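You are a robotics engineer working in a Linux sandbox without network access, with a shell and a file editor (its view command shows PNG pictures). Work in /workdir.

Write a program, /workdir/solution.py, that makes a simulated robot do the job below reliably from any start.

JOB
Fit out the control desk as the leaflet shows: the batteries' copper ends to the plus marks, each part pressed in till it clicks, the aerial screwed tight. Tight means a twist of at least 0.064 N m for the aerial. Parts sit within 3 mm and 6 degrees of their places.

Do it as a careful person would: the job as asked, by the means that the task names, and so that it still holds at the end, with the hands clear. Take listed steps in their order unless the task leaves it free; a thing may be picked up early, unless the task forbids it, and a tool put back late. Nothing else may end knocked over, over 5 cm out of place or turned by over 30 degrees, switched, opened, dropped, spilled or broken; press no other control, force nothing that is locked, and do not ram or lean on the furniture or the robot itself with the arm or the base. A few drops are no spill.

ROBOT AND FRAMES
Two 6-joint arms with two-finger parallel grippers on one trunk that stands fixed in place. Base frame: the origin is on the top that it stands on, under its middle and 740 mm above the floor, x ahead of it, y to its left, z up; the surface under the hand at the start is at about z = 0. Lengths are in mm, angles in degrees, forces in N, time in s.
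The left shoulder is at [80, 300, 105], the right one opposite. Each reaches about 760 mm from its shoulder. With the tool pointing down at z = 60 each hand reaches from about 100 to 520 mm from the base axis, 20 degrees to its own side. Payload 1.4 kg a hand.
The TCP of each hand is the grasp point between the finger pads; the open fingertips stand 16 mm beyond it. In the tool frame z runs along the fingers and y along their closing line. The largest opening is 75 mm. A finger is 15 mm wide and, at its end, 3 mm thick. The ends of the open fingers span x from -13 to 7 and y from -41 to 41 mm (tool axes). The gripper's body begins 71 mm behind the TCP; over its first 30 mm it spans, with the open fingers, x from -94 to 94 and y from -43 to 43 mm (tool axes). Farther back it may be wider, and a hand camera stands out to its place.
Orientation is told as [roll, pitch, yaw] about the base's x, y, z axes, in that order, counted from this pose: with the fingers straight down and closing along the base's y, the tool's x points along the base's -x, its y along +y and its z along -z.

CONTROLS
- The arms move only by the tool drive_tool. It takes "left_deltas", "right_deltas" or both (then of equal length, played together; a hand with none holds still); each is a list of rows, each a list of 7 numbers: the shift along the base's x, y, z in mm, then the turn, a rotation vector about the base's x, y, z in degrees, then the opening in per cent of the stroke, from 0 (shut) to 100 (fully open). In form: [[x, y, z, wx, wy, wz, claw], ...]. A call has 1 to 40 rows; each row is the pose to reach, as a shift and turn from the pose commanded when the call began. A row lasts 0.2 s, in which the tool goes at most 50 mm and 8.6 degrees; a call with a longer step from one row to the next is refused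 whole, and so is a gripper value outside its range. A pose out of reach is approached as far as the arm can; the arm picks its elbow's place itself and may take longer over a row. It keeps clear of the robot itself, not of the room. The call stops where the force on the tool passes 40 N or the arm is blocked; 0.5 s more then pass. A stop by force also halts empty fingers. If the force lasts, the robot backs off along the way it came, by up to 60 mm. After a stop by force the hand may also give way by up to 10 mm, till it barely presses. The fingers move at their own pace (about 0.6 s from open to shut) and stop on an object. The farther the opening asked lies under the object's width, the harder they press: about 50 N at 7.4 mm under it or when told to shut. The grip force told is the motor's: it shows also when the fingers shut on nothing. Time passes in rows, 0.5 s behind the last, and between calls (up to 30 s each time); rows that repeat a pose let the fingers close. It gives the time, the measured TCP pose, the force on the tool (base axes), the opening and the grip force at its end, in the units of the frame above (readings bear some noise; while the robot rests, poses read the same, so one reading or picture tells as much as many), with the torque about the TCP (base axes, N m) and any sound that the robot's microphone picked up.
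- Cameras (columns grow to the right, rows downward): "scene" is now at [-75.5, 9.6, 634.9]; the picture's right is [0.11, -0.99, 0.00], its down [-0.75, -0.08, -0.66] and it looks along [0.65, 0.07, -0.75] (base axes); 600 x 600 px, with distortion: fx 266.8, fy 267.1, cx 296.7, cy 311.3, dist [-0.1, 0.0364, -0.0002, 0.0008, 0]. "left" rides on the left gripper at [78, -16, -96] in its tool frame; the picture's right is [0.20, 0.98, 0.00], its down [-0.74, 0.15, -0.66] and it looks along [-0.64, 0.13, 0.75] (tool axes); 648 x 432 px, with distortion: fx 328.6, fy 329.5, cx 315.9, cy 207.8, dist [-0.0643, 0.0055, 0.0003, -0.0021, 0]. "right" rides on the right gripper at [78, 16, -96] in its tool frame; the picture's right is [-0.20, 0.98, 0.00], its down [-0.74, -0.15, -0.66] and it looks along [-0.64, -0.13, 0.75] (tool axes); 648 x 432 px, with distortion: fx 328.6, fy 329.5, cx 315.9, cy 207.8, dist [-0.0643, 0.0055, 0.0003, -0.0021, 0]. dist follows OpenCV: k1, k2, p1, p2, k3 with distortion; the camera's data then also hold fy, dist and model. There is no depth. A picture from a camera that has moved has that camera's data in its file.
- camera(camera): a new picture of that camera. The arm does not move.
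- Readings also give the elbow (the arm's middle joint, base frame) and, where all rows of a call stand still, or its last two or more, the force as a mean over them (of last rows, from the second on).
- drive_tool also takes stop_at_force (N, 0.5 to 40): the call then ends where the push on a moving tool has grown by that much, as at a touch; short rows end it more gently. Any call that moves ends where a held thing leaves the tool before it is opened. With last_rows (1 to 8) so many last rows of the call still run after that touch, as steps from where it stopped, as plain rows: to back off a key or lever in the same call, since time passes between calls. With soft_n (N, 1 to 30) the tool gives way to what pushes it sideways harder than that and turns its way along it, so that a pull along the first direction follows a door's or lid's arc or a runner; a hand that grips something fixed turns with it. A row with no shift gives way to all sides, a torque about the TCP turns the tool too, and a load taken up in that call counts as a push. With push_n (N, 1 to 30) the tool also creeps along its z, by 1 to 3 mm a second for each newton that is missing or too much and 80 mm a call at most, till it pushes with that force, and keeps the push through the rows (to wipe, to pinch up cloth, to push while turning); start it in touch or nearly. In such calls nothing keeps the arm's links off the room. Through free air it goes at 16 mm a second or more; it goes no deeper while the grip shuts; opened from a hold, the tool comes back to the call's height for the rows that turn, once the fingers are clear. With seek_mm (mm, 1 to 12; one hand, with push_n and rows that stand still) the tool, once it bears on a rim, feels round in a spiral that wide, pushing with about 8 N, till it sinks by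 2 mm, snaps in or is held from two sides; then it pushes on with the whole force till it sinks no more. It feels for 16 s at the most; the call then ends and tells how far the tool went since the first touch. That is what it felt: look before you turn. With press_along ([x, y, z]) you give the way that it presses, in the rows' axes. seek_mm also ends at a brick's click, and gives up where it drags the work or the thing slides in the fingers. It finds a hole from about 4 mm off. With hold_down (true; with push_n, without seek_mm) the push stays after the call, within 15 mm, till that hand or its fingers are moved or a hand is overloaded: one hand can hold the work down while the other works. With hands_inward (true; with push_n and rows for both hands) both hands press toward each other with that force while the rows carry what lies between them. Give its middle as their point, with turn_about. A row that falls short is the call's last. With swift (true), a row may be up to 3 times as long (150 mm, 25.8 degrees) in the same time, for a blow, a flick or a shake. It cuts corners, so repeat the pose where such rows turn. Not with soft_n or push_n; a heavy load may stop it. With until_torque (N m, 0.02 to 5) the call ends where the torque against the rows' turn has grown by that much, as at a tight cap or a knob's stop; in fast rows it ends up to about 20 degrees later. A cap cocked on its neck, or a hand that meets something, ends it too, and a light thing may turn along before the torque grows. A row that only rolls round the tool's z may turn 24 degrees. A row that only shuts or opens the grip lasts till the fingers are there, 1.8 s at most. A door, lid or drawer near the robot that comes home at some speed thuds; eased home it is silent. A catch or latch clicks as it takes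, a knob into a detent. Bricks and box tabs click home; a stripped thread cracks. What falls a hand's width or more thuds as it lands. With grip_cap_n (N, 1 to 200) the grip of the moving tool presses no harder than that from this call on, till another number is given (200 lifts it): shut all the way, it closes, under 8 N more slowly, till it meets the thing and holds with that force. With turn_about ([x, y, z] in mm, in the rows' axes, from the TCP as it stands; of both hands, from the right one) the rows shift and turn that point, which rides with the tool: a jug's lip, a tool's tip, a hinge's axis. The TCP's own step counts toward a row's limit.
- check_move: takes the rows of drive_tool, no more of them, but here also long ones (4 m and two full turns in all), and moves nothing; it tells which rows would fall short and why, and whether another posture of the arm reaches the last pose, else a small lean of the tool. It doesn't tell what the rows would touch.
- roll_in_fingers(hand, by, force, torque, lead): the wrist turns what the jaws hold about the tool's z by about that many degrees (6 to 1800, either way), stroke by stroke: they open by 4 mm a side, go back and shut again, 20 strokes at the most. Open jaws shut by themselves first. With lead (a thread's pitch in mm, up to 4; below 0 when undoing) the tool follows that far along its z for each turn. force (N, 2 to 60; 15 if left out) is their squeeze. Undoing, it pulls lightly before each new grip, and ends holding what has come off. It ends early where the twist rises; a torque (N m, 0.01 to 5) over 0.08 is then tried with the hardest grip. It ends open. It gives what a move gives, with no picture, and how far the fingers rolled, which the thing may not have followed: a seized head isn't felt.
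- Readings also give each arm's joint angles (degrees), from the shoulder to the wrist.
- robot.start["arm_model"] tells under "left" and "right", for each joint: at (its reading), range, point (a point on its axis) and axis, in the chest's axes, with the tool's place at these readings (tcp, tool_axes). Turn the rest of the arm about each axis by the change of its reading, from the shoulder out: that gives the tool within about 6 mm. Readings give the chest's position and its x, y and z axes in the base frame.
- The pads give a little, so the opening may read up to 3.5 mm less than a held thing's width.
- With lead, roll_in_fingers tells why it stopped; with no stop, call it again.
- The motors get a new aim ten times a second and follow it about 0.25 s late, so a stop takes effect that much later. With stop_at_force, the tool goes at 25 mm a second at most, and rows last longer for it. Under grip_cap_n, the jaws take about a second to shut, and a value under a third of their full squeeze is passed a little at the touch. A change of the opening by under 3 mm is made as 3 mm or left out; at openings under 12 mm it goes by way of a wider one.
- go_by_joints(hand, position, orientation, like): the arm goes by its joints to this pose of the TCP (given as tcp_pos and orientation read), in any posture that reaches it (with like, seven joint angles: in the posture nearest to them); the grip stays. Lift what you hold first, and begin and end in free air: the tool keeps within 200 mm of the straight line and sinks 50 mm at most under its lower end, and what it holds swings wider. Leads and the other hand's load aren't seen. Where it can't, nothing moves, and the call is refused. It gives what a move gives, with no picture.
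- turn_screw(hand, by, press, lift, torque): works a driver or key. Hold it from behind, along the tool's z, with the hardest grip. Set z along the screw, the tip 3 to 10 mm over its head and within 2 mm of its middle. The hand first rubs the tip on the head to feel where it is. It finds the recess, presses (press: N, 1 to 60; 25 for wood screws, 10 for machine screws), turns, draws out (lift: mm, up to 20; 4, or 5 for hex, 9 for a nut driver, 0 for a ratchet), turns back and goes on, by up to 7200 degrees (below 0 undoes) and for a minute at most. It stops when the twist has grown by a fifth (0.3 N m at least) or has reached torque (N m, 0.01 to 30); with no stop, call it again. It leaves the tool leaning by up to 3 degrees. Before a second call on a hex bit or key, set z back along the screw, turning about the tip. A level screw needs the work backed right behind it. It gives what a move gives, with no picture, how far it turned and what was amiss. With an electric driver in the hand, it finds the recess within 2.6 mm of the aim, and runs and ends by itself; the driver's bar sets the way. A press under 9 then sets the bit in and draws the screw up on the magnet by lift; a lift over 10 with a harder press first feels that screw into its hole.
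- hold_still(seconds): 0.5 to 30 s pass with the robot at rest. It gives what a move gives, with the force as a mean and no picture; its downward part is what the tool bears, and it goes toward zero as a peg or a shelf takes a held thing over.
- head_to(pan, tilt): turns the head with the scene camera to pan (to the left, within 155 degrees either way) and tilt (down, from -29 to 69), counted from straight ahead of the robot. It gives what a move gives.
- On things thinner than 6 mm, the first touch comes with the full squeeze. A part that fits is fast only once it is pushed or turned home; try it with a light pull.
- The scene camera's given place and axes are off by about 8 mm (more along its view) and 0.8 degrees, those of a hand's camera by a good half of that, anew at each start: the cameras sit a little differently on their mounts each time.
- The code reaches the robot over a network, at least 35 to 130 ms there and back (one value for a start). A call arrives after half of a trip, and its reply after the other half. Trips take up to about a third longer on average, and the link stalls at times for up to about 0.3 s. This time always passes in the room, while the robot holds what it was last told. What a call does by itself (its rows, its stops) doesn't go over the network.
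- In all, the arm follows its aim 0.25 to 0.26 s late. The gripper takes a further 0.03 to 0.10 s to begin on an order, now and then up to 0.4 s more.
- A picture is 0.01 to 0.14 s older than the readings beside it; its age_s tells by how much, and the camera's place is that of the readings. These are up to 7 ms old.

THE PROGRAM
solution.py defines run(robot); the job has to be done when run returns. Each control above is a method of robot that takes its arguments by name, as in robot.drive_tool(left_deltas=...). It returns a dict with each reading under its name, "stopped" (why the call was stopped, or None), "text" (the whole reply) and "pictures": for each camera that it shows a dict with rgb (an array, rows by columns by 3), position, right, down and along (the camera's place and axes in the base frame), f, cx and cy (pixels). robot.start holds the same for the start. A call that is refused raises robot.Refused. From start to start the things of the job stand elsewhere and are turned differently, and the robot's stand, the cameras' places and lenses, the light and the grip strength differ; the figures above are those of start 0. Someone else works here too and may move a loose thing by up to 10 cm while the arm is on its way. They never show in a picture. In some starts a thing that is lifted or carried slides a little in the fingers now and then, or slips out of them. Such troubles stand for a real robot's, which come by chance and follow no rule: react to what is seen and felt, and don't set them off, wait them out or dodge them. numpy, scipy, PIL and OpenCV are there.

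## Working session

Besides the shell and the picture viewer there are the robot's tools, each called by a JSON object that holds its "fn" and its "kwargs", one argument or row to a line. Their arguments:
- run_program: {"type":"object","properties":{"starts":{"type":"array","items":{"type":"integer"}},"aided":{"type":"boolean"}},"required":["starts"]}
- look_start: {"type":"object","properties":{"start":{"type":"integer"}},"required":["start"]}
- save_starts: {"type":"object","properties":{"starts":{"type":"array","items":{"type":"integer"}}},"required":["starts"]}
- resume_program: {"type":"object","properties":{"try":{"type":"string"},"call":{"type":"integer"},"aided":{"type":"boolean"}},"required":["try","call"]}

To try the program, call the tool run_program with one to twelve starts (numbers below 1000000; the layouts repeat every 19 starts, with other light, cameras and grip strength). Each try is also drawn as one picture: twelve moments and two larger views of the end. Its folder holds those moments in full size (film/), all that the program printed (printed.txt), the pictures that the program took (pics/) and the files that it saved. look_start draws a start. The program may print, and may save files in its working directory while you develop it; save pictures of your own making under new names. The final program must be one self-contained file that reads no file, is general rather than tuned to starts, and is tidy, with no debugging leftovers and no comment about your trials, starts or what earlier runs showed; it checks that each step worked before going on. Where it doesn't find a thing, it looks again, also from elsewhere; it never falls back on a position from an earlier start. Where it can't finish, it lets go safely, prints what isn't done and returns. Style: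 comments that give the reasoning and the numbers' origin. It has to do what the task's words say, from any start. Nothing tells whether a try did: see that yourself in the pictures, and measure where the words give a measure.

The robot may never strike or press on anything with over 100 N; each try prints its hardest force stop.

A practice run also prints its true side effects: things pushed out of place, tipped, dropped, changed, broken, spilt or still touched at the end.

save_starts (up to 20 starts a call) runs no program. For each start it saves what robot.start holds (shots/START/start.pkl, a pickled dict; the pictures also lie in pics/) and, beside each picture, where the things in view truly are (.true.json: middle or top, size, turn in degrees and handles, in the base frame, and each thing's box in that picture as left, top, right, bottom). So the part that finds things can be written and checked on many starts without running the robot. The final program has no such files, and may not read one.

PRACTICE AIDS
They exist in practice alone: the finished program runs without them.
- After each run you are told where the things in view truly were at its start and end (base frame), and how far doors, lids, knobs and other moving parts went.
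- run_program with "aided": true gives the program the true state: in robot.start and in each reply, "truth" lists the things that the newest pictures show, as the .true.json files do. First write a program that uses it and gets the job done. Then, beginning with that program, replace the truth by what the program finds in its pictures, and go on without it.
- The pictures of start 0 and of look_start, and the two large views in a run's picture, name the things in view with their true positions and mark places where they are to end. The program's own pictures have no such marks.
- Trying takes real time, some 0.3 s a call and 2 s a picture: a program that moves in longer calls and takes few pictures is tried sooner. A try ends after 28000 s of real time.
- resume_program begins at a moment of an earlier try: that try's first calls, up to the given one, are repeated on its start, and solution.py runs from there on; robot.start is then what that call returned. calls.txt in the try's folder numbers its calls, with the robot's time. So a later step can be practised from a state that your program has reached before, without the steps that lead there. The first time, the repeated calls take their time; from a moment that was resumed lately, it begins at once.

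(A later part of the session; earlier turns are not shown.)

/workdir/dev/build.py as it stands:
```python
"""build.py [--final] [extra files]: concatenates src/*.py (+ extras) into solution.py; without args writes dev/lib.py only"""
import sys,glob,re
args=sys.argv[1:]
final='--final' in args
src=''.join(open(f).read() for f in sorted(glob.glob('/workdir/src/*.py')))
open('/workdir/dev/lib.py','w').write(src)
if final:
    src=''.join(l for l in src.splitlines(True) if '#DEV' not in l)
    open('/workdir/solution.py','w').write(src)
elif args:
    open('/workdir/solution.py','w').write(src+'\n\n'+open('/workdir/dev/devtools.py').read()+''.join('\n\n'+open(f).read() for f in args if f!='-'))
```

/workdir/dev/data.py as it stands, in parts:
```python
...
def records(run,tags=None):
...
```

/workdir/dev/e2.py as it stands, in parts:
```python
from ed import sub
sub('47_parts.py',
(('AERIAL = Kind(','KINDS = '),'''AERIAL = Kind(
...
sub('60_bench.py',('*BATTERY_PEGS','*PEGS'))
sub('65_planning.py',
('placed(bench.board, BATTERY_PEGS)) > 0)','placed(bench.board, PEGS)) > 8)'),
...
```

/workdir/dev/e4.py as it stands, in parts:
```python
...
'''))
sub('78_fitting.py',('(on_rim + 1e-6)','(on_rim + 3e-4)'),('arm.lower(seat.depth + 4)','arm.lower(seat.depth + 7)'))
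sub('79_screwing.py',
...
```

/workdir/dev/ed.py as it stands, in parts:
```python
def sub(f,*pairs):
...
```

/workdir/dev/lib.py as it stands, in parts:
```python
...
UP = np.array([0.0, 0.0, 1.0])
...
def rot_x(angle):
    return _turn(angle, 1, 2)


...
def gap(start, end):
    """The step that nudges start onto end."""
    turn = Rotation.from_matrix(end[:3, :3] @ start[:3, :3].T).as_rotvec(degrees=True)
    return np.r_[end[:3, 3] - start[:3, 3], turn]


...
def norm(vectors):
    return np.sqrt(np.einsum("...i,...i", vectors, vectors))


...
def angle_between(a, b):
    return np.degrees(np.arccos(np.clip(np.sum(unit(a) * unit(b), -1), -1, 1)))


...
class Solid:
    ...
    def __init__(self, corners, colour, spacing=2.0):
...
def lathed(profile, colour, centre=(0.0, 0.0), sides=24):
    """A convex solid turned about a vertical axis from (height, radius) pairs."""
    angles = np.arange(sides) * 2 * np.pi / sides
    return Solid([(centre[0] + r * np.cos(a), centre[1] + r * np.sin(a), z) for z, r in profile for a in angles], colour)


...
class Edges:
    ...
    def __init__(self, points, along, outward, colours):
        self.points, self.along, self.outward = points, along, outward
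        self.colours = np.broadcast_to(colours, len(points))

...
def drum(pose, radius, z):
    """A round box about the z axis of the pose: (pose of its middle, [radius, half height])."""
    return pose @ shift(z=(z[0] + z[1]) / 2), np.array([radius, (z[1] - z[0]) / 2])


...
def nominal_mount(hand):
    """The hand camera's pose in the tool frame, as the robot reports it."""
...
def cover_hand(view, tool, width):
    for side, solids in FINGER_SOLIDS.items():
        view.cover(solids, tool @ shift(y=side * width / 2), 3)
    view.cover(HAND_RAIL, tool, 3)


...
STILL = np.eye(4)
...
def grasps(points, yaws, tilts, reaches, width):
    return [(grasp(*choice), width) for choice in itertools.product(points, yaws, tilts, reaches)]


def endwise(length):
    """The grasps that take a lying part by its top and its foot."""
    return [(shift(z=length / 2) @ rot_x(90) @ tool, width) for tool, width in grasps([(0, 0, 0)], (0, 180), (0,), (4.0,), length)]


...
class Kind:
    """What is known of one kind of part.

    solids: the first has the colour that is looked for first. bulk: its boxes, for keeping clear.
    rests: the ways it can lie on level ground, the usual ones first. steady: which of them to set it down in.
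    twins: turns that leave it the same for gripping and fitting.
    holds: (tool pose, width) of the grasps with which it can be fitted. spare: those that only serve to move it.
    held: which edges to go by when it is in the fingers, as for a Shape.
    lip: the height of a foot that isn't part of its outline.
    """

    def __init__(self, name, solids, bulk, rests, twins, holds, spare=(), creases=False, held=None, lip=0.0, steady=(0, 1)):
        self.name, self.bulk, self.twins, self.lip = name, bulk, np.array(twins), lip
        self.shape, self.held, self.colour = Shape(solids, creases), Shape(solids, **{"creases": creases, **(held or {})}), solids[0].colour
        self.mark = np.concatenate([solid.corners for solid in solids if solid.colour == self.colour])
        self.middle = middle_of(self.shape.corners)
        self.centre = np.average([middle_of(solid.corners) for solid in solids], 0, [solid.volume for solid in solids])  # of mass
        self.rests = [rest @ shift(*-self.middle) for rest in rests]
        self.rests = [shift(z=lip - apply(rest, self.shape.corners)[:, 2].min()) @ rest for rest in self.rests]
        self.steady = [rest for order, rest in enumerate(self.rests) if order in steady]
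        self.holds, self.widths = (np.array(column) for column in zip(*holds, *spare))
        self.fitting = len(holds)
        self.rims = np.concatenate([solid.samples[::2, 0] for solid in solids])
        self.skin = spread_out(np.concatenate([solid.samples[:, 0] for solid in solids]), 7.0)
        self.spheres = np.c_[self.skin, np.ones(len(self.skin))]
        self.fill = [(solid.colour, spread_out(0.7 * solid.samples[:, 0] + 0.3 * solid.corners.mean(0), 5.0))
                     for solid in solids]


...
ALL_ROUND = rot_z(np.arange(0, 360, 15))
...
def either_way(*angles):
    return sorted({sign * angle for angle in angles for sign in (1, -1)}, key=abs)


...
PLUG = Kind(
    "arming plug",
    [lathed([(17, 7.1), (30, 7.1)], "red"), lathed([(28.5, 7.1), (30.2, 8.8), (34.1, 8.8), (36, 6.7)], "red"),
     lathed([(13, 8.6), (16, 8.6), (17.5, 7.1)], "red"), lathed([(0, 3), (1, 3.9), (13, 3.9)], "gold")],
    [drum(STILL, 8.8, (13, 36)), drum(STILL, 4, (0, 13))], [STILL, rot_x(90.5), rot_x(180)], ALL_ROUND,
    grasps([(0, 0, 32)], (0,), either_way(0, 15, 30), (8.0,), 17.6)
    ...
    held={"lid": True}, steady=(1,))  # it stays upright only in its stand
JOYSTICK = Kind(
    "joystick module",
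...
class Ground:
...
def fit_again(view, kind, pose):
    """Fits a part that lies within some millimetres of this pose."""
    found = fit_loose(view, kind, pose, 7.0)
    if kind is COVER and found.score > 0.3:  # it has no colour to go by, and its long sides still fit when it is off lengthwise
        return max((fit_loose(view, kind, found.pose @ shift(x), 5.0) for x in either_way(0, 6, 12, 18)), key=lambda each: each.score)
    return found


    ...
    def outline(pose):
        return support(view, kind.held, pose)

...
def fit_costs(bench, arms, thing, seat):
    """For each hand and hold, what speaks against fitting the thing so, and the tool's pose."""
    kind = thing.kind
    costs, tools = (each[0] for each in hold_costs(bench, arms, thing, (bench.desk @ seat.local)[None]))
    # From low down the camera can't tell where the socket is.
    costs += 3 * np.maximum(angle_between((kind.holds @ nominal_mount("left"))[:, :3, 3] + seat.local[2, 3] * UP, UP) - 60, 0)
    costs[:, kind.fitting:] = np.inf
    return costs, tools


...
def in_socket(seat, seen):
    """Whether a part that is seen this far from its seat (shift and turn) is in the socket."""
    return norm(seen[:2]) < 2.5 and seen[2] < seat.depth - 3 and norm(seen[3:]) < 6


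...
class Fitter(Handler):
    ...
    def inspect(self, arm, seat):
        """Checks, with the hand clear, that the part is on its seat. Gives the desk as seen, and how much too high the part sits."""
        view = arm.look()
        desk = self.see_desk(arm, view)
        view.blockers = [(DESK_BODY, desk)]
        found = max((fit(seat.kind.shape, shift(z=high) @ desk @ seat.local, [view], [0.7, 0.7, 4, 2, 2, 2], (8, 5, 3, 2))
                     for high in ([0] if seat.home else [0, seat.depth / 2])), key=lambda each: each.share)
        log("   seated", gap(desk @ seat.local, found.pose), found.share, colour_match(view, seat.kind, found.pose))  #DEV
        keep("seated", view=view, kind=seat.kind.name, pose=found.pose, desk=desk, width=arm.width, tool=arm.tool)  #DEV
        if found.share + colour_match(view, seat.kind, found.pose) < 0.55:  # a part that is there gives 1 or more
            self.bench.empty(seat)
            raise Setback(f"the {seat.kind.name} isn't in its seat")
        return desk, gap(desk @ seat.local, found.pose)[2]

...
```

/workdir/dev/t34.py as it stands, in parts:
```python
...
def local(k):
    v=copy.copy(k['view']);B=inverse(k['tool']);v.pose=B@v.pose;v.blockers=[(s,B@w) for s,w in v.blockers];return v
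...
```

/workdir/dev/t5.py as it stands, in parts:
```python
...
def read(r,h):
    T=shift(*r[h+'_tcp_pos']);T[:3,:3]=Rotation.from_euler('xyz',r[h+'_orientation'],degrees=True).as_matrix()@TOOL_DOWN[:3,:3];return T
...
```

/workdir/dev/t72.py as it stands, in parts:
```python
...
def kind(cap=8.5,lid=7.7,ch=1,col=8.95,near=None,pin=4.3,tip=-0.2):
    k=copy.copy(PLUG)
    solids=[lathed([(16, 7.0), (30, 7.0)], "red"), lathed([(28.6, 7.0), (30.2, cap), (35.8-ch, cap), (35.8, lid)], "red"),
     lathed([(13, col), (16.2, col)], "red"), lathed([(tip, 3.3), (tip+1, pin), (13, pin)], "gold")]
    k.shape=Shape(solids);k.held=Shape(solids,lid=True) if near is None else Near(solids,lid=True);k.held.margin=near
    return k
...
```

```bash
cd /workdir/dev; awk '/PRESS arming/{f=1} /PLAN arming/{if(f)exit} f' ../runs/021_start81/dev.txt | cut -c1-200; cat ../src/60_bench.py | sed -n 60,174p
```

```text
PRESS arming plug right 2 2.32
  #405 drive l 15r [-35.4 438.3 281.4  62.5 -69.7 -23.4  34.7] t 534.2 [285.6 402.4 411.5] [ -0.2 -60.   24.9] [0.8 1.7 4.8] 26.5
  #406 drive r 13r [  10.6  346.4 -290.9   -5.2   45.4   60.8   34.1] t 537.7 [292.6 -57.5 122.6] [  0.6 -16.8  38.8] [-1.3  0.   0.3] 25.5
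  #407 pic 78 right
   desk [-0.3  0.5 -0.9  0.1  0.   0.1] 0.88 57.45
   seated [-0.4  0.4 -0.4 -0.6 -0.6 -0. ] 0.22 0.34
  #408 drive r 1r [-0.3  0.6 -0.9  0.1  0.   0.1 34.1] t 538.8 [292.7 -57.4 122.1] [  0.6 -16.8  38.8] [ 0.4 -0.8  0.7] 25.5
  #409 drive r 2r [  4.    3.6 -19.6  -0.   -0.   -0.   34.1] t 539.8 [297.2 -54.1 101.7] [  0.7 -16.7  38.5] [0.4 0.6 2.6] 25.5
  #410 drive r 2r [ 1.9  1.6 -8.9 -0.1 -0.   0.1 34.1] t 540.8 [298.8 -50.7  92.4] [  0.6 -16.7  38.7] [0.5 1.  2.2] 25.5
  #411 drive r 2r [ 2.   0.4 -8.5 -0.1  0.   0.1 34.1] t 542.0 [300.7 -50.5  83.3] [  0.5 -16.6  39. ] [4.  4.2 1.5] 25.5
  #412 drive r 2r [ 2.   1.4 -8.4 -0.1 -0.  -0.  34.1] t 543.0 [302.5 -49.1  76. ] [  0.4 -16.6  39.1] [0.1 0.4 0.2] 25.5
    ease miss [ 0.2 -0.1 -0.9 -0.   0.  -0.2]
  #413 drive r 1r [0. 0. 0. 0. 0. 0. 0.] t 544.0 [303.1 -50.   75.6] [  0.1 -16.6  39.2] [-0.8  1.   1.4] 15.2
  #414 drive r 1r [-0.7  0.1  2.3  0.1 -0.2  0.1  0. ] t 544.8 [302.8 -49.7  75.7] [  0.1 -16.6  39.2] [ 0.2 -0.2  0.4] 15.2
  #415 drive r 4r [-16.9 -17.3 -21.7  -4.6   4.5   0.    0. ] t 546.2 [302.  -50.1  74.6] [  0.1 -16.4  39.2] [ 1.2  2.8 10.3] 15.1
  #416 drive r 4r [-11.9 -12.2 -13.8  -3.1   3.    0.    0. ] t 547.6 [300.8 -51.6  73.7] [  0.2 -16.7  39.2] [ 0.4  1.1 15.1] 15.1
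  #417 drive r 4r [-10.8 -11.  -10.8  -2.7   2.6   0.    0. ] t 549.0 [299.5 -52.4  72.6] [  0.2 -16.9  39.3] [ 1.7  0.8 19.7] 15.1
  #418 drive r 4r [-11.1 -11.3  -9.8  -2.7   2.6   0.    0. ] t 550.5 [298.  -53.9  68.9] [  0.3 -16.7  39.3] [ 0.9  1.2 23.9] 15.1
  #419 drive r 4r [-11.7 -12.  -11.   -2.7   2.6   0.    0. ] t 551.9 [296.9 -54.   66.8] [  0.4 -16.6  39.3] [ 3.5  3.5 31.1] 15.0
  #420 drive r 4r [-11.7 -12.   -8.3  -2.7   2.6   0.    0. ] t 553.3 [306.1 -44.7  82.7] [  1.1 -21.5  39.1] [ 0.2 -0.3  2.6] 0.0 !! stops so far: 1, the hardest at 40 N stopped in row 4 (right hand)
  #421 drive r 4r [-3.  -5.3 -0.  -3.8  3.2 -0.2  0. ] t 554.7 [307.1 -44.6  82.3] [  0.6 -18.   39.2] [ 0.1 -1.2  5.5] 0.0 !! stops so far: 1, the hardest at 40 N
  #422 drive r 1r [ 4.   5.4 -0.4  1.3 -0.8  0.1  0. ] t 555.6 [306.5 -43.5  82.2] [  0.7 -18.   39.3] [-1.2 -2.3  6.3] 0.0 !! stops so far: 1, the hardest at 40 N
  #423 drive r 1r [ 0.   0.   0.   0.   0.   0.  12.7] t 556.6 [305.2 -45.3  80.3] [  0.6 -17.7  39.3] [-1.2 -0.5  3.3] 10.1 !! stops so far: 1, the hardest at 40 N
  #424 drive r 6r [-9.6 -8.9 43.2  0.   0.   0.  12.7] t 558.4 [287.5 -63.7 104.3] [ -0.1 -13.   39.5] [-2.  -2.7 -2.1] 10.0 !! stops so far: 1, the hardest at 40 N
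  #425 pic 79 right
   desk [-0.7  0.4 -0.6 -0.1 -0.2 -0. ] 0.92 87.25
   seated [ 0.2 -0.4  5.5  0.9  0.3  0. ] 0.35 0.3
SETBACK the arming plug doesn't click
PRESS arming plug right 2 2.33
  #426 drive r 2r [-0.8 -7.4 -5.9 -1.6  0.7 14.5 34.1] t 560.1 [288.1 -70.4 101.8] [ -0.9 -11.9  53.9] [ 1.   1.7 -1.8] 26.0 !! stops so far: 1, the hardest at 40 N
  #427 pic 80 right
   desk [-0.4  0.3 -0.3 -0.  -0.  -0.1] 0.91 83.23
   seated [-0.  -0.1  6.5  0.4  0.1  0. ] 0.21 0.27
SETBACK the arming plug isn't in its seat
  #428 drive r 6r [-0.2 -0.2 35.   0.  -0.  -0.  34.1] t 562.2 [287.5 -71.2 135.2] [ -0.9 -11.8  54. ] [-0.9 -0.5 -0.3] 26.0 !! stops so far: 1, the hardest at 40 N
  #429 drive r 2r [-14.4 -75.9  24.2  -7.7   7.1 -11.5 100. ] t 564.5 [ 271.5 -146.1  160. ] [-0.1 -1.5 42.7] [ 0.7  0.7 -0.4] 75.0 !! stops so far: 1, the hardest at 40 N
  #430 pic 81 right
    found arming plug [298.5 -59.1  55.2] up [ 0.  1. -0.] 0.6 []
  #431 drive r 12r [ 68.9  -2.1   1.9 -26.5  -0.9  88.1 100. ] t 568.5 [ 341.3 -148.3  163.8] [ -2.3  22.2 131.3] [ 0.3 -0.7  2.5] 75.0 !! stops so far: 1, the hardest at 40 N
  #432 pic 82 right
    found arming plug [299.3 -56.2  54.4] up [ 0.  1. -0.] 0.74 ['arming plug']
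        return [(seat.kind, self.desk @ seat.local) for seat in self.seats if seat.filled and seat is not without]

    def parts(self, without=None):
        """(kind, pose) of the loose and the fitted parts. without: a Thing or a Seat."""
        return [(thing.kind, thing.pose) for thing in self.things if thing is not without] + self.fitted(without)

    def ground(self):
        bay = self.desk @ shift(*BAY, COVER_TOP if self.outline.bay_covered else BAY_FLOOR)
        return Ground((self.board, BOARD_HALF), *[(self.desk, DESK_HALF), (bay, BAY_HALF)] * self.spilled)

    def floor(self):
        return [TABLE, *placed(self.board, [BOARD_SLAB, *PEGS])]

    def clutter(self, without=None):
        """All that stands on the ground, but for the desk."""
        boxes = [CAMERA_POLE, *BASE_PLATES, *placed(self.board, [STAND_BLOCK, *BESIDE_BOARD]), *placed(self.leaflet, [LEAFLET_SHEET])]
        boxes += [each for kind, pose in self.parts(without) for each in placed(pose, kind.bulk)]
        return boxes if self.surveyed else [*boxes, UNSEEN]

    def obstacles(self, without=None):
        return [TABLE, *placed(self.board, [BOARD_SLAB]), *placed(self.desk, DESK_BULK), *self.clutter(without)]

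    def blockers(self):
        return [(DESK_BODY, self.desk), (STAND_BODY, self.board), (LEAFLET_BODY, self.leaflet)]

    def in_zone(self, points):
        """Which points lie where loose parts can be: on or round the board, and not in a fitted part."""
        inside = (abs(apply(inverse(self.board), points)[:, :2]) < np.add(BOARD_HALF, ZONE_MARGIN)).all(1)
        for kind, pose in self.fitted():
            inside &= norm(points - apply(pose, [kind.middle])) > 11
        return inside

    def loose(self, kind):
        return [thing for thing in self.things if thing.kind is kind]

    def wanting(self, kind, score=0.0):
        """How many parts of this kind are neither fitted nor known this well."""
        return (sum(seat.kind is kind and not seat.filled for seat in self.seats)
                - sum(thing.score >= score for thing in self.loose(kind)))

    def doubt(self, thing):
        thing.score = min(thing.score, FOUND)

    def lose(self, thing, places):
        self.things.remove(thing)
        self.gone += places

    def mark(self, seat, filled):
        seat.filled, seat.home, seat.presses = filled, False, 0

    def empty(self, seat):
        """The seat's part has to be looked for anew."""
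        self.mark(seat, False)
        self.spilled = True
        self.gone.append((self.desk @ seat.local)[:3, 3])

    def read_marks(self, view, desk):
        self.plus += plus_evidence(view, desk)
        for seat, evidence in zip(self.seats, self.plus):
            seat.local = shift(*seat.local[:3, 3]) @ rot_z(0 if evidence > 0 else 180)

    def absorb(self, view):
        """Follows the known things in a hand's picture, and looks for the missing ones."""
        self.follow_fixtures(view)
        for thing in list(self.things):
            self.follow_thing(view, thing)
        for kind in KINDS:
            if self.wanting(kind, SURE) > 0:
                for found in find_loose(view, kind, self.ground(), lambda points: self.in_zone(points) & view.sees(points)):
                    if found.score > FOUND:
                        self.add(kind, found)

    def follow_fixtures(self, view):
        slight = [3, 3, 1, 0.1, 0.1, 0.5]
        view.blockers = self.blockers()
        board = fit(MAT_OUTLINE, self.board, [view], slight, (10, 6, 3, 2))
        view.blockers = view.blockers[:1]
        leaflet = fit(LEAFLET_OUTLINE, self.leaflet, [view], slight, (10, 6, 3, 2))
        if board.share > 0.5 and board.count > 20:
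            self.board = level(board.pose, BOARD_TOP)
        if leaflet.share > 0.5 and leaflet.count > 20:
            self.leaflet = level(leaflet.pose, 0.0)
        view.blockers = self.blockers()

    def follow_thing(self, view, thing):
        kind, skin = thing.kind, apply(thing.pose, thing.kind.skin)
        distance, shown = norm(thing.place - view.eye), view.sees(skin)
        if distance > 330 or shown.mean() < 0.4:
            return
        found = fit_again(view, kind, thing.pose)
        if found.score > FOUND:
            if distance < max(220, thing.range):
                found.score = min(found.score, thing.score)  # following a fit doesn't settle which way round it is
                thing.update(found, self.ground())
            return
        for other, pose in self.parts(thing):
            shown &= ~hidden_by(other.shape.solids, pose, skin, view.eye, 3.0)
        if shown.mean() > 0.6 and distance < 260:
            log("    doubt", kind.name, thing.place, found.score, colour_match(view, kind, thing.pose))  #DEV
            self.doubt(thing)
            if colour_match(view, kind, thing.pose) < 0.2:
                self.lose(thing, [thing.place])

    def add(self, kind, found):
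        place = apply(found.pose, [kind.middle])[0]
        # Two parts can't be in one place; a lying joystick looks a little like a battery.
        rivals = [thing for thing in self.things if norm(thing.place - place) < (22 if thing.kind is kind else 16)]
        if any(thing.score >= found.score for thing in rivals) or not self.in_zone(place[None])[0]:
            return
        log("    found", kind.name, place, "up", found.pose[2, :3], round(found.score, 2), [t.kind.name for t in rivals])  #DEV
        new = next((thing for thing in rivals if thing.kind is kind), Thing(kind))
        new.update(found, self.ground())
        self.things = [thing for thing in self.things if thing not in rivals] + [new]
        if self.wanting(kind) < 0:  # there are no spare parts, so the weakest is a false or a stale one
            self.things.remove(min(self.loose(kind), key=lambda thing: thing.score))
```

```bash
cd /workdir/dev; cat > t76.py <<'E'
import glob,re,numpy as np
from collections import defaultdict
S=defaultdict(list)
for d in sorted(glob.glob('/workdir/runs/019_*')+glob.glob('/workdir/runs/02[01]_*')):
    L=open(d+'/dev.txt').read().split('\n');cur=None
    for i,l in enumerate(L):
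        if l.startswith('PLAN'): cur=None
        if l.startswith('PRESS'): cur=re.sub(r' (left|right).*','',l[6:])
        if l.startswith('   seated') and cur:
            v=[float(x) for x in re.findall(r'-?\d+\.?\d*',l)]
            nxt=[x[:30] for x in L[i:] if x.startswith(('SETBACK','PLAN','PRESS')) or 'heard' in x][0]
            S[cur].append((round(v[6]+v[7],2),v[6],v[7],v[2],d[-11:].replace('start',''),'SNAP' if nxt[2]=='#' else nxt));cur=None
for k,v in S.items(): print(k,len(v),*sorted(v)[:6],sep='\n   ')
E
python3 t76.py
```

```text
battery
   36
   (1.28, 0.59, 0.69, 3.0, '019_68', 'SNAP')
   (1.28, 0.66, 0.62, 3.6, '019_68', 'SNAP')
   (1.3, 0.53, 0.77, 2.0, '019_68', 'SNAP')
   (1.37, 0.67, 0.7, 2.7, '019_63', "SETBACK the battery doesn't cl")
   (1.45, 0.62, 0.83, 6.0, '019_67', 'SNAP')
   (1.47, 0.7, 0.77, 3.0, '019_71', 'SNAP')
battery cover
   8
   (1.41, 0.83, 0.58, 0.9, '019_67', 'SNAP')
   (1.54, 0.75, 0.79, 0.5, '019_63', 'SNAP')
   (1.54, 0.94, 0.6, -0.8, '019_75', 'SNAP')
   (1.55, 0.8, 0.75, 0.9, '019_71', 'SNAP')
   (1.56, 0.82, 0.74, 0.0, '019_68', 'SNAP')
   (1.61, 0.81, 0.8, 1.1, '020_69', 'SNAP')
trim knob
   10
   (1.82, 0.84, 0.98, 0.6, '020_69', 'SNAP')
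   (1.86, 0.88, 0.98, 0.8, '019_67', 'SNAP')
   (1.87, 0.89, 0.98, 0.3, '019_57', "SETBACK the trim knob doesn't ")
   (1.89, 0.91, 0.98, 1.2, '019_68', 'SNAP')
   (1.91, 0.93, 0.98, 1.2, '019_65', 'SNAP')
   (1.92, 0.94, 0.98, 0.5, '019_57', "SETBACK the trim knob doesn't ")
arming plug
   27
   (0.48, 0.21, 0.27, 6.5, '021_81', "SETBACK the arming plug isn't ")
   (0.56, 0.22, 0.34, -0.4, '021_81', "SETBACK the arming plug doesn'")
   (1.08, 0.55, 0.53, 4.8, '019_75', "SETBACK the arming plug doesn'")
   (1.09, 0.56, 0.53, 3.3, '019_68', "SETBACK the arming plug doesn'")
   (1.1, 0.57, 0.53, 3.3, '019_65', 'PLAN joystick module [ 277.4 -')
   (1.12, 0.59, 0.53, 3.6, '019_75', 'SNAP')
joystick module
   41
   (0.57, 0.2, 0.37, 4.6, '019_71', 'SETBACK the joystick module do')
   (0.79, 0.28, 0.51, -0.5, '019_65', 'SETBACK the joystick module do')
   (0.79, 0.35, 0.44, 6.4, '019_63', 'SETBACK the joystick module do')
   (0.81, 0.32, 0.49, 7.3, '019_65', 'SETBACK the joystick module do')
   (0.82, 0.32, 0.5, 3.9, '019_71', 'SETBACK the joystick module do')
   (0.84, 0.34, 0.5, 11.2, '019_75', 'SETBACK the joystick module do')
radio module
   23
   (1.16, 0.41, 0.75, 1.1, '019_69', 'SETBACK the radio module doesn')
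   (1.28, 0.31, 0.97, 5.7, '019_74', 'SETBACK the radio module doesn')
   (1.29, 0.55, 0.74, 7.2, '019_69', 'SETBACK the radio module doesn')
   (1.33, 0.42, 0.91, -5.6, '019_74', 'SETBACK the radio module doesn')
   (1.39, 0.53, 0.86, 9.2, '019_69', 'SETBACK the radio module doesn')
   (1.42, 0.45, 0.97, 11.2, '019_74', 'SETBACK the radio module doesn')
```

```bash
cd /workdir/dev; cp lib.py lib021b.py; cat > /tmp/e.py <<'E'
from ed import sub
sub('47_parts.py',
 (('    [lathed([(17, 7.1), (30, 7.1)], "red")','JOYSTICK = Kind('),
'''    [lathed([(16, 7), (30, 7)], "red"), lathed([(28.6, 7), (30.2, 8.5), (34.8, 8.5), (35.8, 7.7)], "red"),
     lathed([(13, 8.95), (16.2, 8.95)], "red"), lathed([(-0.2, 3.3), (0.8, 4.3), (13, 4.3)], "gold")],
    [drum(STILL, 9, (13, 36)), drum(STILL, 4.3, (0, 13))], [STILL, rot_x(91), rot_x(180)], ALL_ROUND,
    grasps([(0, 0, 32)], (0,), either_way(0, 15, 30), (8.0,), 17.2)
    + grasps([(0, 0, 32)], (0,), either_way(45, 55, 70, 90, 110), (4.5,), 17.2),
    spare=grasps([(0, 0, 15)], (0,), either_way(60, 90, 120), (4.0,), 17.9) + endwise(36.0),
    held={"lid": True}, steady=(1,), sight=(33, 72))  # it stays upright only in its stand; from above its cap hides its pin
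'''),
 ('''    lip: the height of a foot that isn't part of its outline.
''','''    lip: the height of a foot that isn't part of its outline.
    sight: between which angles to the vertical the camera should look at it for fitting. From low down it can't place the socket.
'''),
 ('''    def __init__(self, name, solids, bulk, rests, twins, holds, spare=(), creases=False, held=None, lip=0.0, steady=(0, 1)):
        self.name, self.bulk, self.twins, self.lip = name, bulk, np.array(twins), lip
''','''    def __init__(self, name, solids, bulk, rests, twins, holds, spare=(), creases=False, held=None, lip=0.0, steady=(0, 1),
                 sight=(0, 60)):
        self.name, self.bulk, self.twins, self.lip, self.sight = name, bulk, np.array(twins), lip, sight
'''))
sub('65_planning.py',
 (('    # From low down the camera','    costs[:, kind.fitting:]'),
'''    sight = angle_between((kind.holds @ nominal_mount("left"))[:, :3, 3] + seat.local[2, 3] * UP, UP)
    costs += 3 * abs(sight - np.clip(sight, *kind.sight))
'''))
sub('78_fitting.py',
 ('''    return norm(seen[:2]) < 2.5 and seen[2] < seat.depth - 3 and norm(seen[3:]) < 6
''','''    sunk = seat.depth - 3 - seen[2]  # the deeper it is below the rim, the less else can speak against that
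    return sunk > 0 and norm(seen[:2]) < 2.5 + 0.3 * sunk and norm(seen[3:]) < 6 + 0.3 * sunk
'''),
 ('''found.pose) < 0.55:  # a part that is there gives 1 or more''','''found.pose) < (0.55 if seat.home else 0.75):  # 1 or more is usual'''))
E
cat ed.py; PYTHONPATH=.:$PYTHONPATH python3 /tmp/e.py; python3 build.py; grep -n "PLUG = " -A10 ../src/47_parts.py; grep -n "sight = " -B3 -A4 ../src/65_planning.py
```

```text
def sub(f,*pairs):
    s=open('/workdir/src/'+f).read()
    for a,b in pairs:
        if isinstance(a,tuple):
            i=s.index(a[0]);j=s.index(a[1],i) if a[1] else len(s);s=s[:i]+b+s[j:]
        else:
            assert s.count(a)==1,(f,a,s.count(a));s=s.replace(a,b)
    open('/workdir/src/'+f,'w').write(s)
105:PLUG = Kind(
106-    "arming plug",
107-    [lathed([(16, 7), (30, 7)], "red"), lathed([(28.6, 7), (30.2, 8.5), (34.8, 8.5), (35.8, 7.7)], "red"),
108-     lathed([(13, 8.95), (16.2, 8.95)], "red"), lathed([(-0.2, 3.3), (0.8, 4.3), (13, 4.3)], "gold")],
109-    [drum(STILL, 9, (13, 36)), drum(STILL, 4.3, (0, 13))], [STILL, rot_x(91), rot_x(180)], ALL_ROUND,
110-    grasps([(0, 0, 32)], (0,), either_way(0, 15, 30), (8.0,), 17.2)
111-    + grasps([(0, 0, 32)], (0,), either_way(45, 55, 70, 90, 110), (4.5,), 17.2),
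112-    spare=grasps([(0, 0, 15)], (0,), either_way(60, 90, 120), (4.0,), 17.9) + endwise(36.0),
113-    held={"lid": True}, steady=(1,), sight=(33, 72))  # it stays upright only in its stand; from above its cap hides its pin
114-JOYSTICK = Kind(
115-    "joystick module",
162-    """For each hand and hold, what speaks against fitting the thing so, and the tool's pose."""
163-    kind = thing.kind
164-    costs, tools = (each[0] for each in hold_costs(bench, arms, thing, (bench.desk @ seat.local)[None]))
165:    sight = angle_between((kind.holds @ nominal_mount("left"))[:, :3, 3] + seat.local[2, 3] * UP, UP)
166-    costs += 3 * abs(sight - np.clip(sight, *kind.sight))
167-    costs[:, kind.fitting:] = np.inf
168-    return costs, tools
169-
```

```bash
cd /workdir/dev; cat > t78.py <<'E'
from data import *
import lib021b
out=[]
for d in sorted(glob.glob('/workdir/runs/02[01]_*')):
    run=os.path.basename(d)
    for t,k in records(run,['hover']):
        if k['kind']!='arming plug': continue
        v=k['view'];cover_hand(v,k['tool'],k['width'])
        a=lib021b.fit_again(v,lib021b.PLUG,k['pose']);b=fit_again(v,PLUG,k['pose'])
        print(run,v.n,'up %.2f'%k['pose'][2,2],'old %.2f new %.2f'%(a.score,b.score),gap(a.pose,b.pose)[:3]);out.append((a.score,b.score))
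print(np.mean(out,0)*100)
E
python3 t78.py
```

```text
020_start57 70 up -0.01 old 0.65 new 0.81 [ 0.3 -0.1 -1.9]
020_start58 63 up 1.00 old 0.48 new 0.45 [ 1.9 -0.  -2.2]
020_start61 67 up 1.00 old 0.56 new 0.52 [ 0.4 -0.5 -0.6]
020_start67 92 up -0.00 old 0.62 new 0.58 [ 2.3 -1.6 -1.6]
020_start67 94 up -0.00 old 0.66 new 0.64 [ 1.6 -1.1 -1.3]
020_start68 54 up -0.01 old 0.87 new 0.80 [ 0.1 -0.1 -0.6]
020_start68 58 up 0.00 old 0.60 new 0.56 [ 1.5 -0.  -1. ]
020_start69 97 up -0.99 old 0.01 new 0.03 [ 4.5  0.2 -0.1]
020_start69 103 up 0.98 old 0.63 new 0.59 [ 0.9  0.7 -1.3]
020_start69 104 up 0.98 old 0.52 new 0.55 [ 0.5  2.1 -0.6]
021_start76 69 up -0.01 old 0.86 new 0.94 [ 0.1 -0.  -1. ]
021_start77 64 up 1.00 old 0.47 new 0.49 [ 1.8 -0.  -2. ]
021_start77 68 up -0.01 old 0.65 new 0.59 [-0.6 -1.6 -2.3]
021_start77 72 up 0.01 old 0.52 new 0.60 [-1.3  2.7  2.1]
021_start79 64 up 1.00 old 0.64 new 0.50 [ 0.5 -0.5 -1.6]
021_start80 66 up 1.00 old 0.65 new 0.62 [ 0.6 -0.7 -1.3]
021_start81 63 up -0.01 old 0.88 new 0.92 [ 0.4 -0.3 -0.2]
021_start81 67 up -0.00 old 0.64 new 0.60 [ 1.9 -0.8 -1.2]
021_start81 83 up -0.00 old 0.43 new 0.39 [ 0.7  0.9 -0.8]
021_start81 93 up 0.02 old 0.88 new 0.90 [ 0.9 -0.1 -2.4]
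021_start81 97 up 0.00 old 0.59 new 0.59 [ 1.9 -0.9 -1.4]
021_start82 58 up -0.01 old 0.70 new 0.70 [ 0.7 -0.8 -2.1]
021_start82 62 up -0.01 old 0.61 new 0.59 [ 0.2  1.2 -0.7]
021_start83 68 up 0.01 old 0.84 new 0.89 [-0.2  1.5 -2.2]
021_start83 72 up 0.01 old 0.90 new 0.88 [-0.3  0.3 -1.9]
021_start84 63 up 1.00 old 0.48 new 0.50 [ 1.8 -0.2 -1.9]
021_start85 65 up 0.02 old 0.90 new 0.89 [ 1.6  0.3 -2.9]
021_start85 69 up 0.00 old 0.84 new 0.83 [-0.2  0.5 -2.4]
021_start85 77 up 0.00 old 0.85 new 0.80 [-0.2  0.2 -1.4]
021_start86 68 up -0.00 old 0.83 new 0.87 [ 0.1  0.5 -0.5]
021_start86 72 up -0.00 old 0.64 new 0.64 [ 1.6 -0.2 -1.1]
021_start86 91 up 0.00 old 0.64 new 0.66 [ 1.   0.3 -0.8]
021_start86 110 up -0.01 old 0.62 new 0.60 [ 1.   0.4 -0.9]
021_start86 129 up 0.01 old 0.65 new 0.64 [ 1.2  0.5 -1. ]
021_start87 58 up 0.01 old 0.82 new 0.77 [ 1. -0. -1.]
021_start87 62 up -0.01 old 0.59 new 0.52 [ 2.4  0.1 -1.3]
[65.9 65.1]
```

```bash
cd /workdir/dev; sed -n 1,58p ../src/60_bench.py; for k in "battery \[" "battery cover" "radio" "trim" "arming" "joystick" "aerial"; do echo -n "$k: "; cat ../runs/021_*/dev.txt | grep "hover $k" | awk '{s+=$NF; q+=$NF*$NF; n++} END {printf "%d mean %.2f sd %.2f\n", n, s/n, sqrt(q/n-s*s/n/n)}'; done
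```

```text
# ---------------------------------------------------------------------------
# What is known of the bench, kept up to date from every picture
# ---------------------------------------------------------------------------

FOUND = 0.42  # least score of a fit that is believed
SURE = 0.6  # from here on it needs no second look


class Thing:
    """A loose part. Its pose rests on the ground as that is known; in its last picture,
    which the arm's sag had placed a little wrongly, it seemed higher by rise."""

    def __init__(self, kind):
        self.kind, self.pose, self.rise = kind, STILL, 0.0
        self.score, self.view, self.range = 0.0, None, np.inf

    @property
    def place(self):
        return apply(self.pose, [self.kind.middle])[0]

    def update(self, found, ground):
        self.rise = -np.clip(ground.lift(self.kind, found.pose), -6, 6)
        self.pose, self.score, self.view = shift(z=-self.rise) @ found.pose, max(self.score, found.score), found.view
        self.range = norm(self.place - found.view.eye)


class Bench:
    def __init__(self, picture):
        view = View(picture, None, neutralising(picture["rgb"]))
        board, board_score = board_from_above(view)
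        desk, desk_score = desk_from_above(view, board.pose)
        log("scene", desk, board_score, desk_score)  #DEV
        if min(board_score, desk_score) < 0.4:
            raise Setback("the board and the desk aren't in view")
        self.board, self.leaflet = level(board.pose, BOARD_TOP), level(leaflet_from_above(view, board.pose).pose, 0.0)
        self.calibration = Calibration(desk)
        self.seats, self.things = all_seats(), []
        self.outline = DeskOutline(self.seats)
        self.plus = np.zeros(len(CRADLES))
        self.surveyed = self.desk_in_doubt = False
        self.spilled = False  # a part has been lost, so the desk's top has to be searched as well
        self.gone = []  # places near which a part has been lost
        self.failures = []  # (hand, tool pose, extra cost) of grasps and fits that went wrong
        self.mishaps = 0.0  # for each hold on the kind of part in hand, an extra cost for what has gone wrong with it
        self.leeway = 0.0  # by how much all margins have been cut, for a part that can't be taken otherwise

    @property
    def desk(self):
        return self.calibration.desk

    def move_all(self, change):
        """The calibration has shifted the frame in which everything was placed."""
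        self.board, self.leaflet = level(change @ self.board, BOARD_TOP), level(change @ self.leaflet, 0.0)
        for thing in self.things:
            thing.pose = change @ thing.pose

battery \[: 57 mean -0.37 sd 1.27
battery cover: 11 mean -4.19 sd 1.41
radio: 23 mean -0.91 sd 1.97
trim: 12 mean 0.82 sd 2.25
arming: 26 mean 0.10 sd 2.03
joystick: 52 mean -2.23 sd 1.85
aerial: 11 mean -1.63 sd 1.57
```

```bash
cd /workdir/dev; python3 build.py -; python3 chk.py ../solution.py | tail -6
```

```text
undefined []
unused ['run']
unused attrs ['truth', 'h']
edges ['eye']
long lines [2166, 2612, 2707, 2713, 2714, 2715, 2717, 2718]
```

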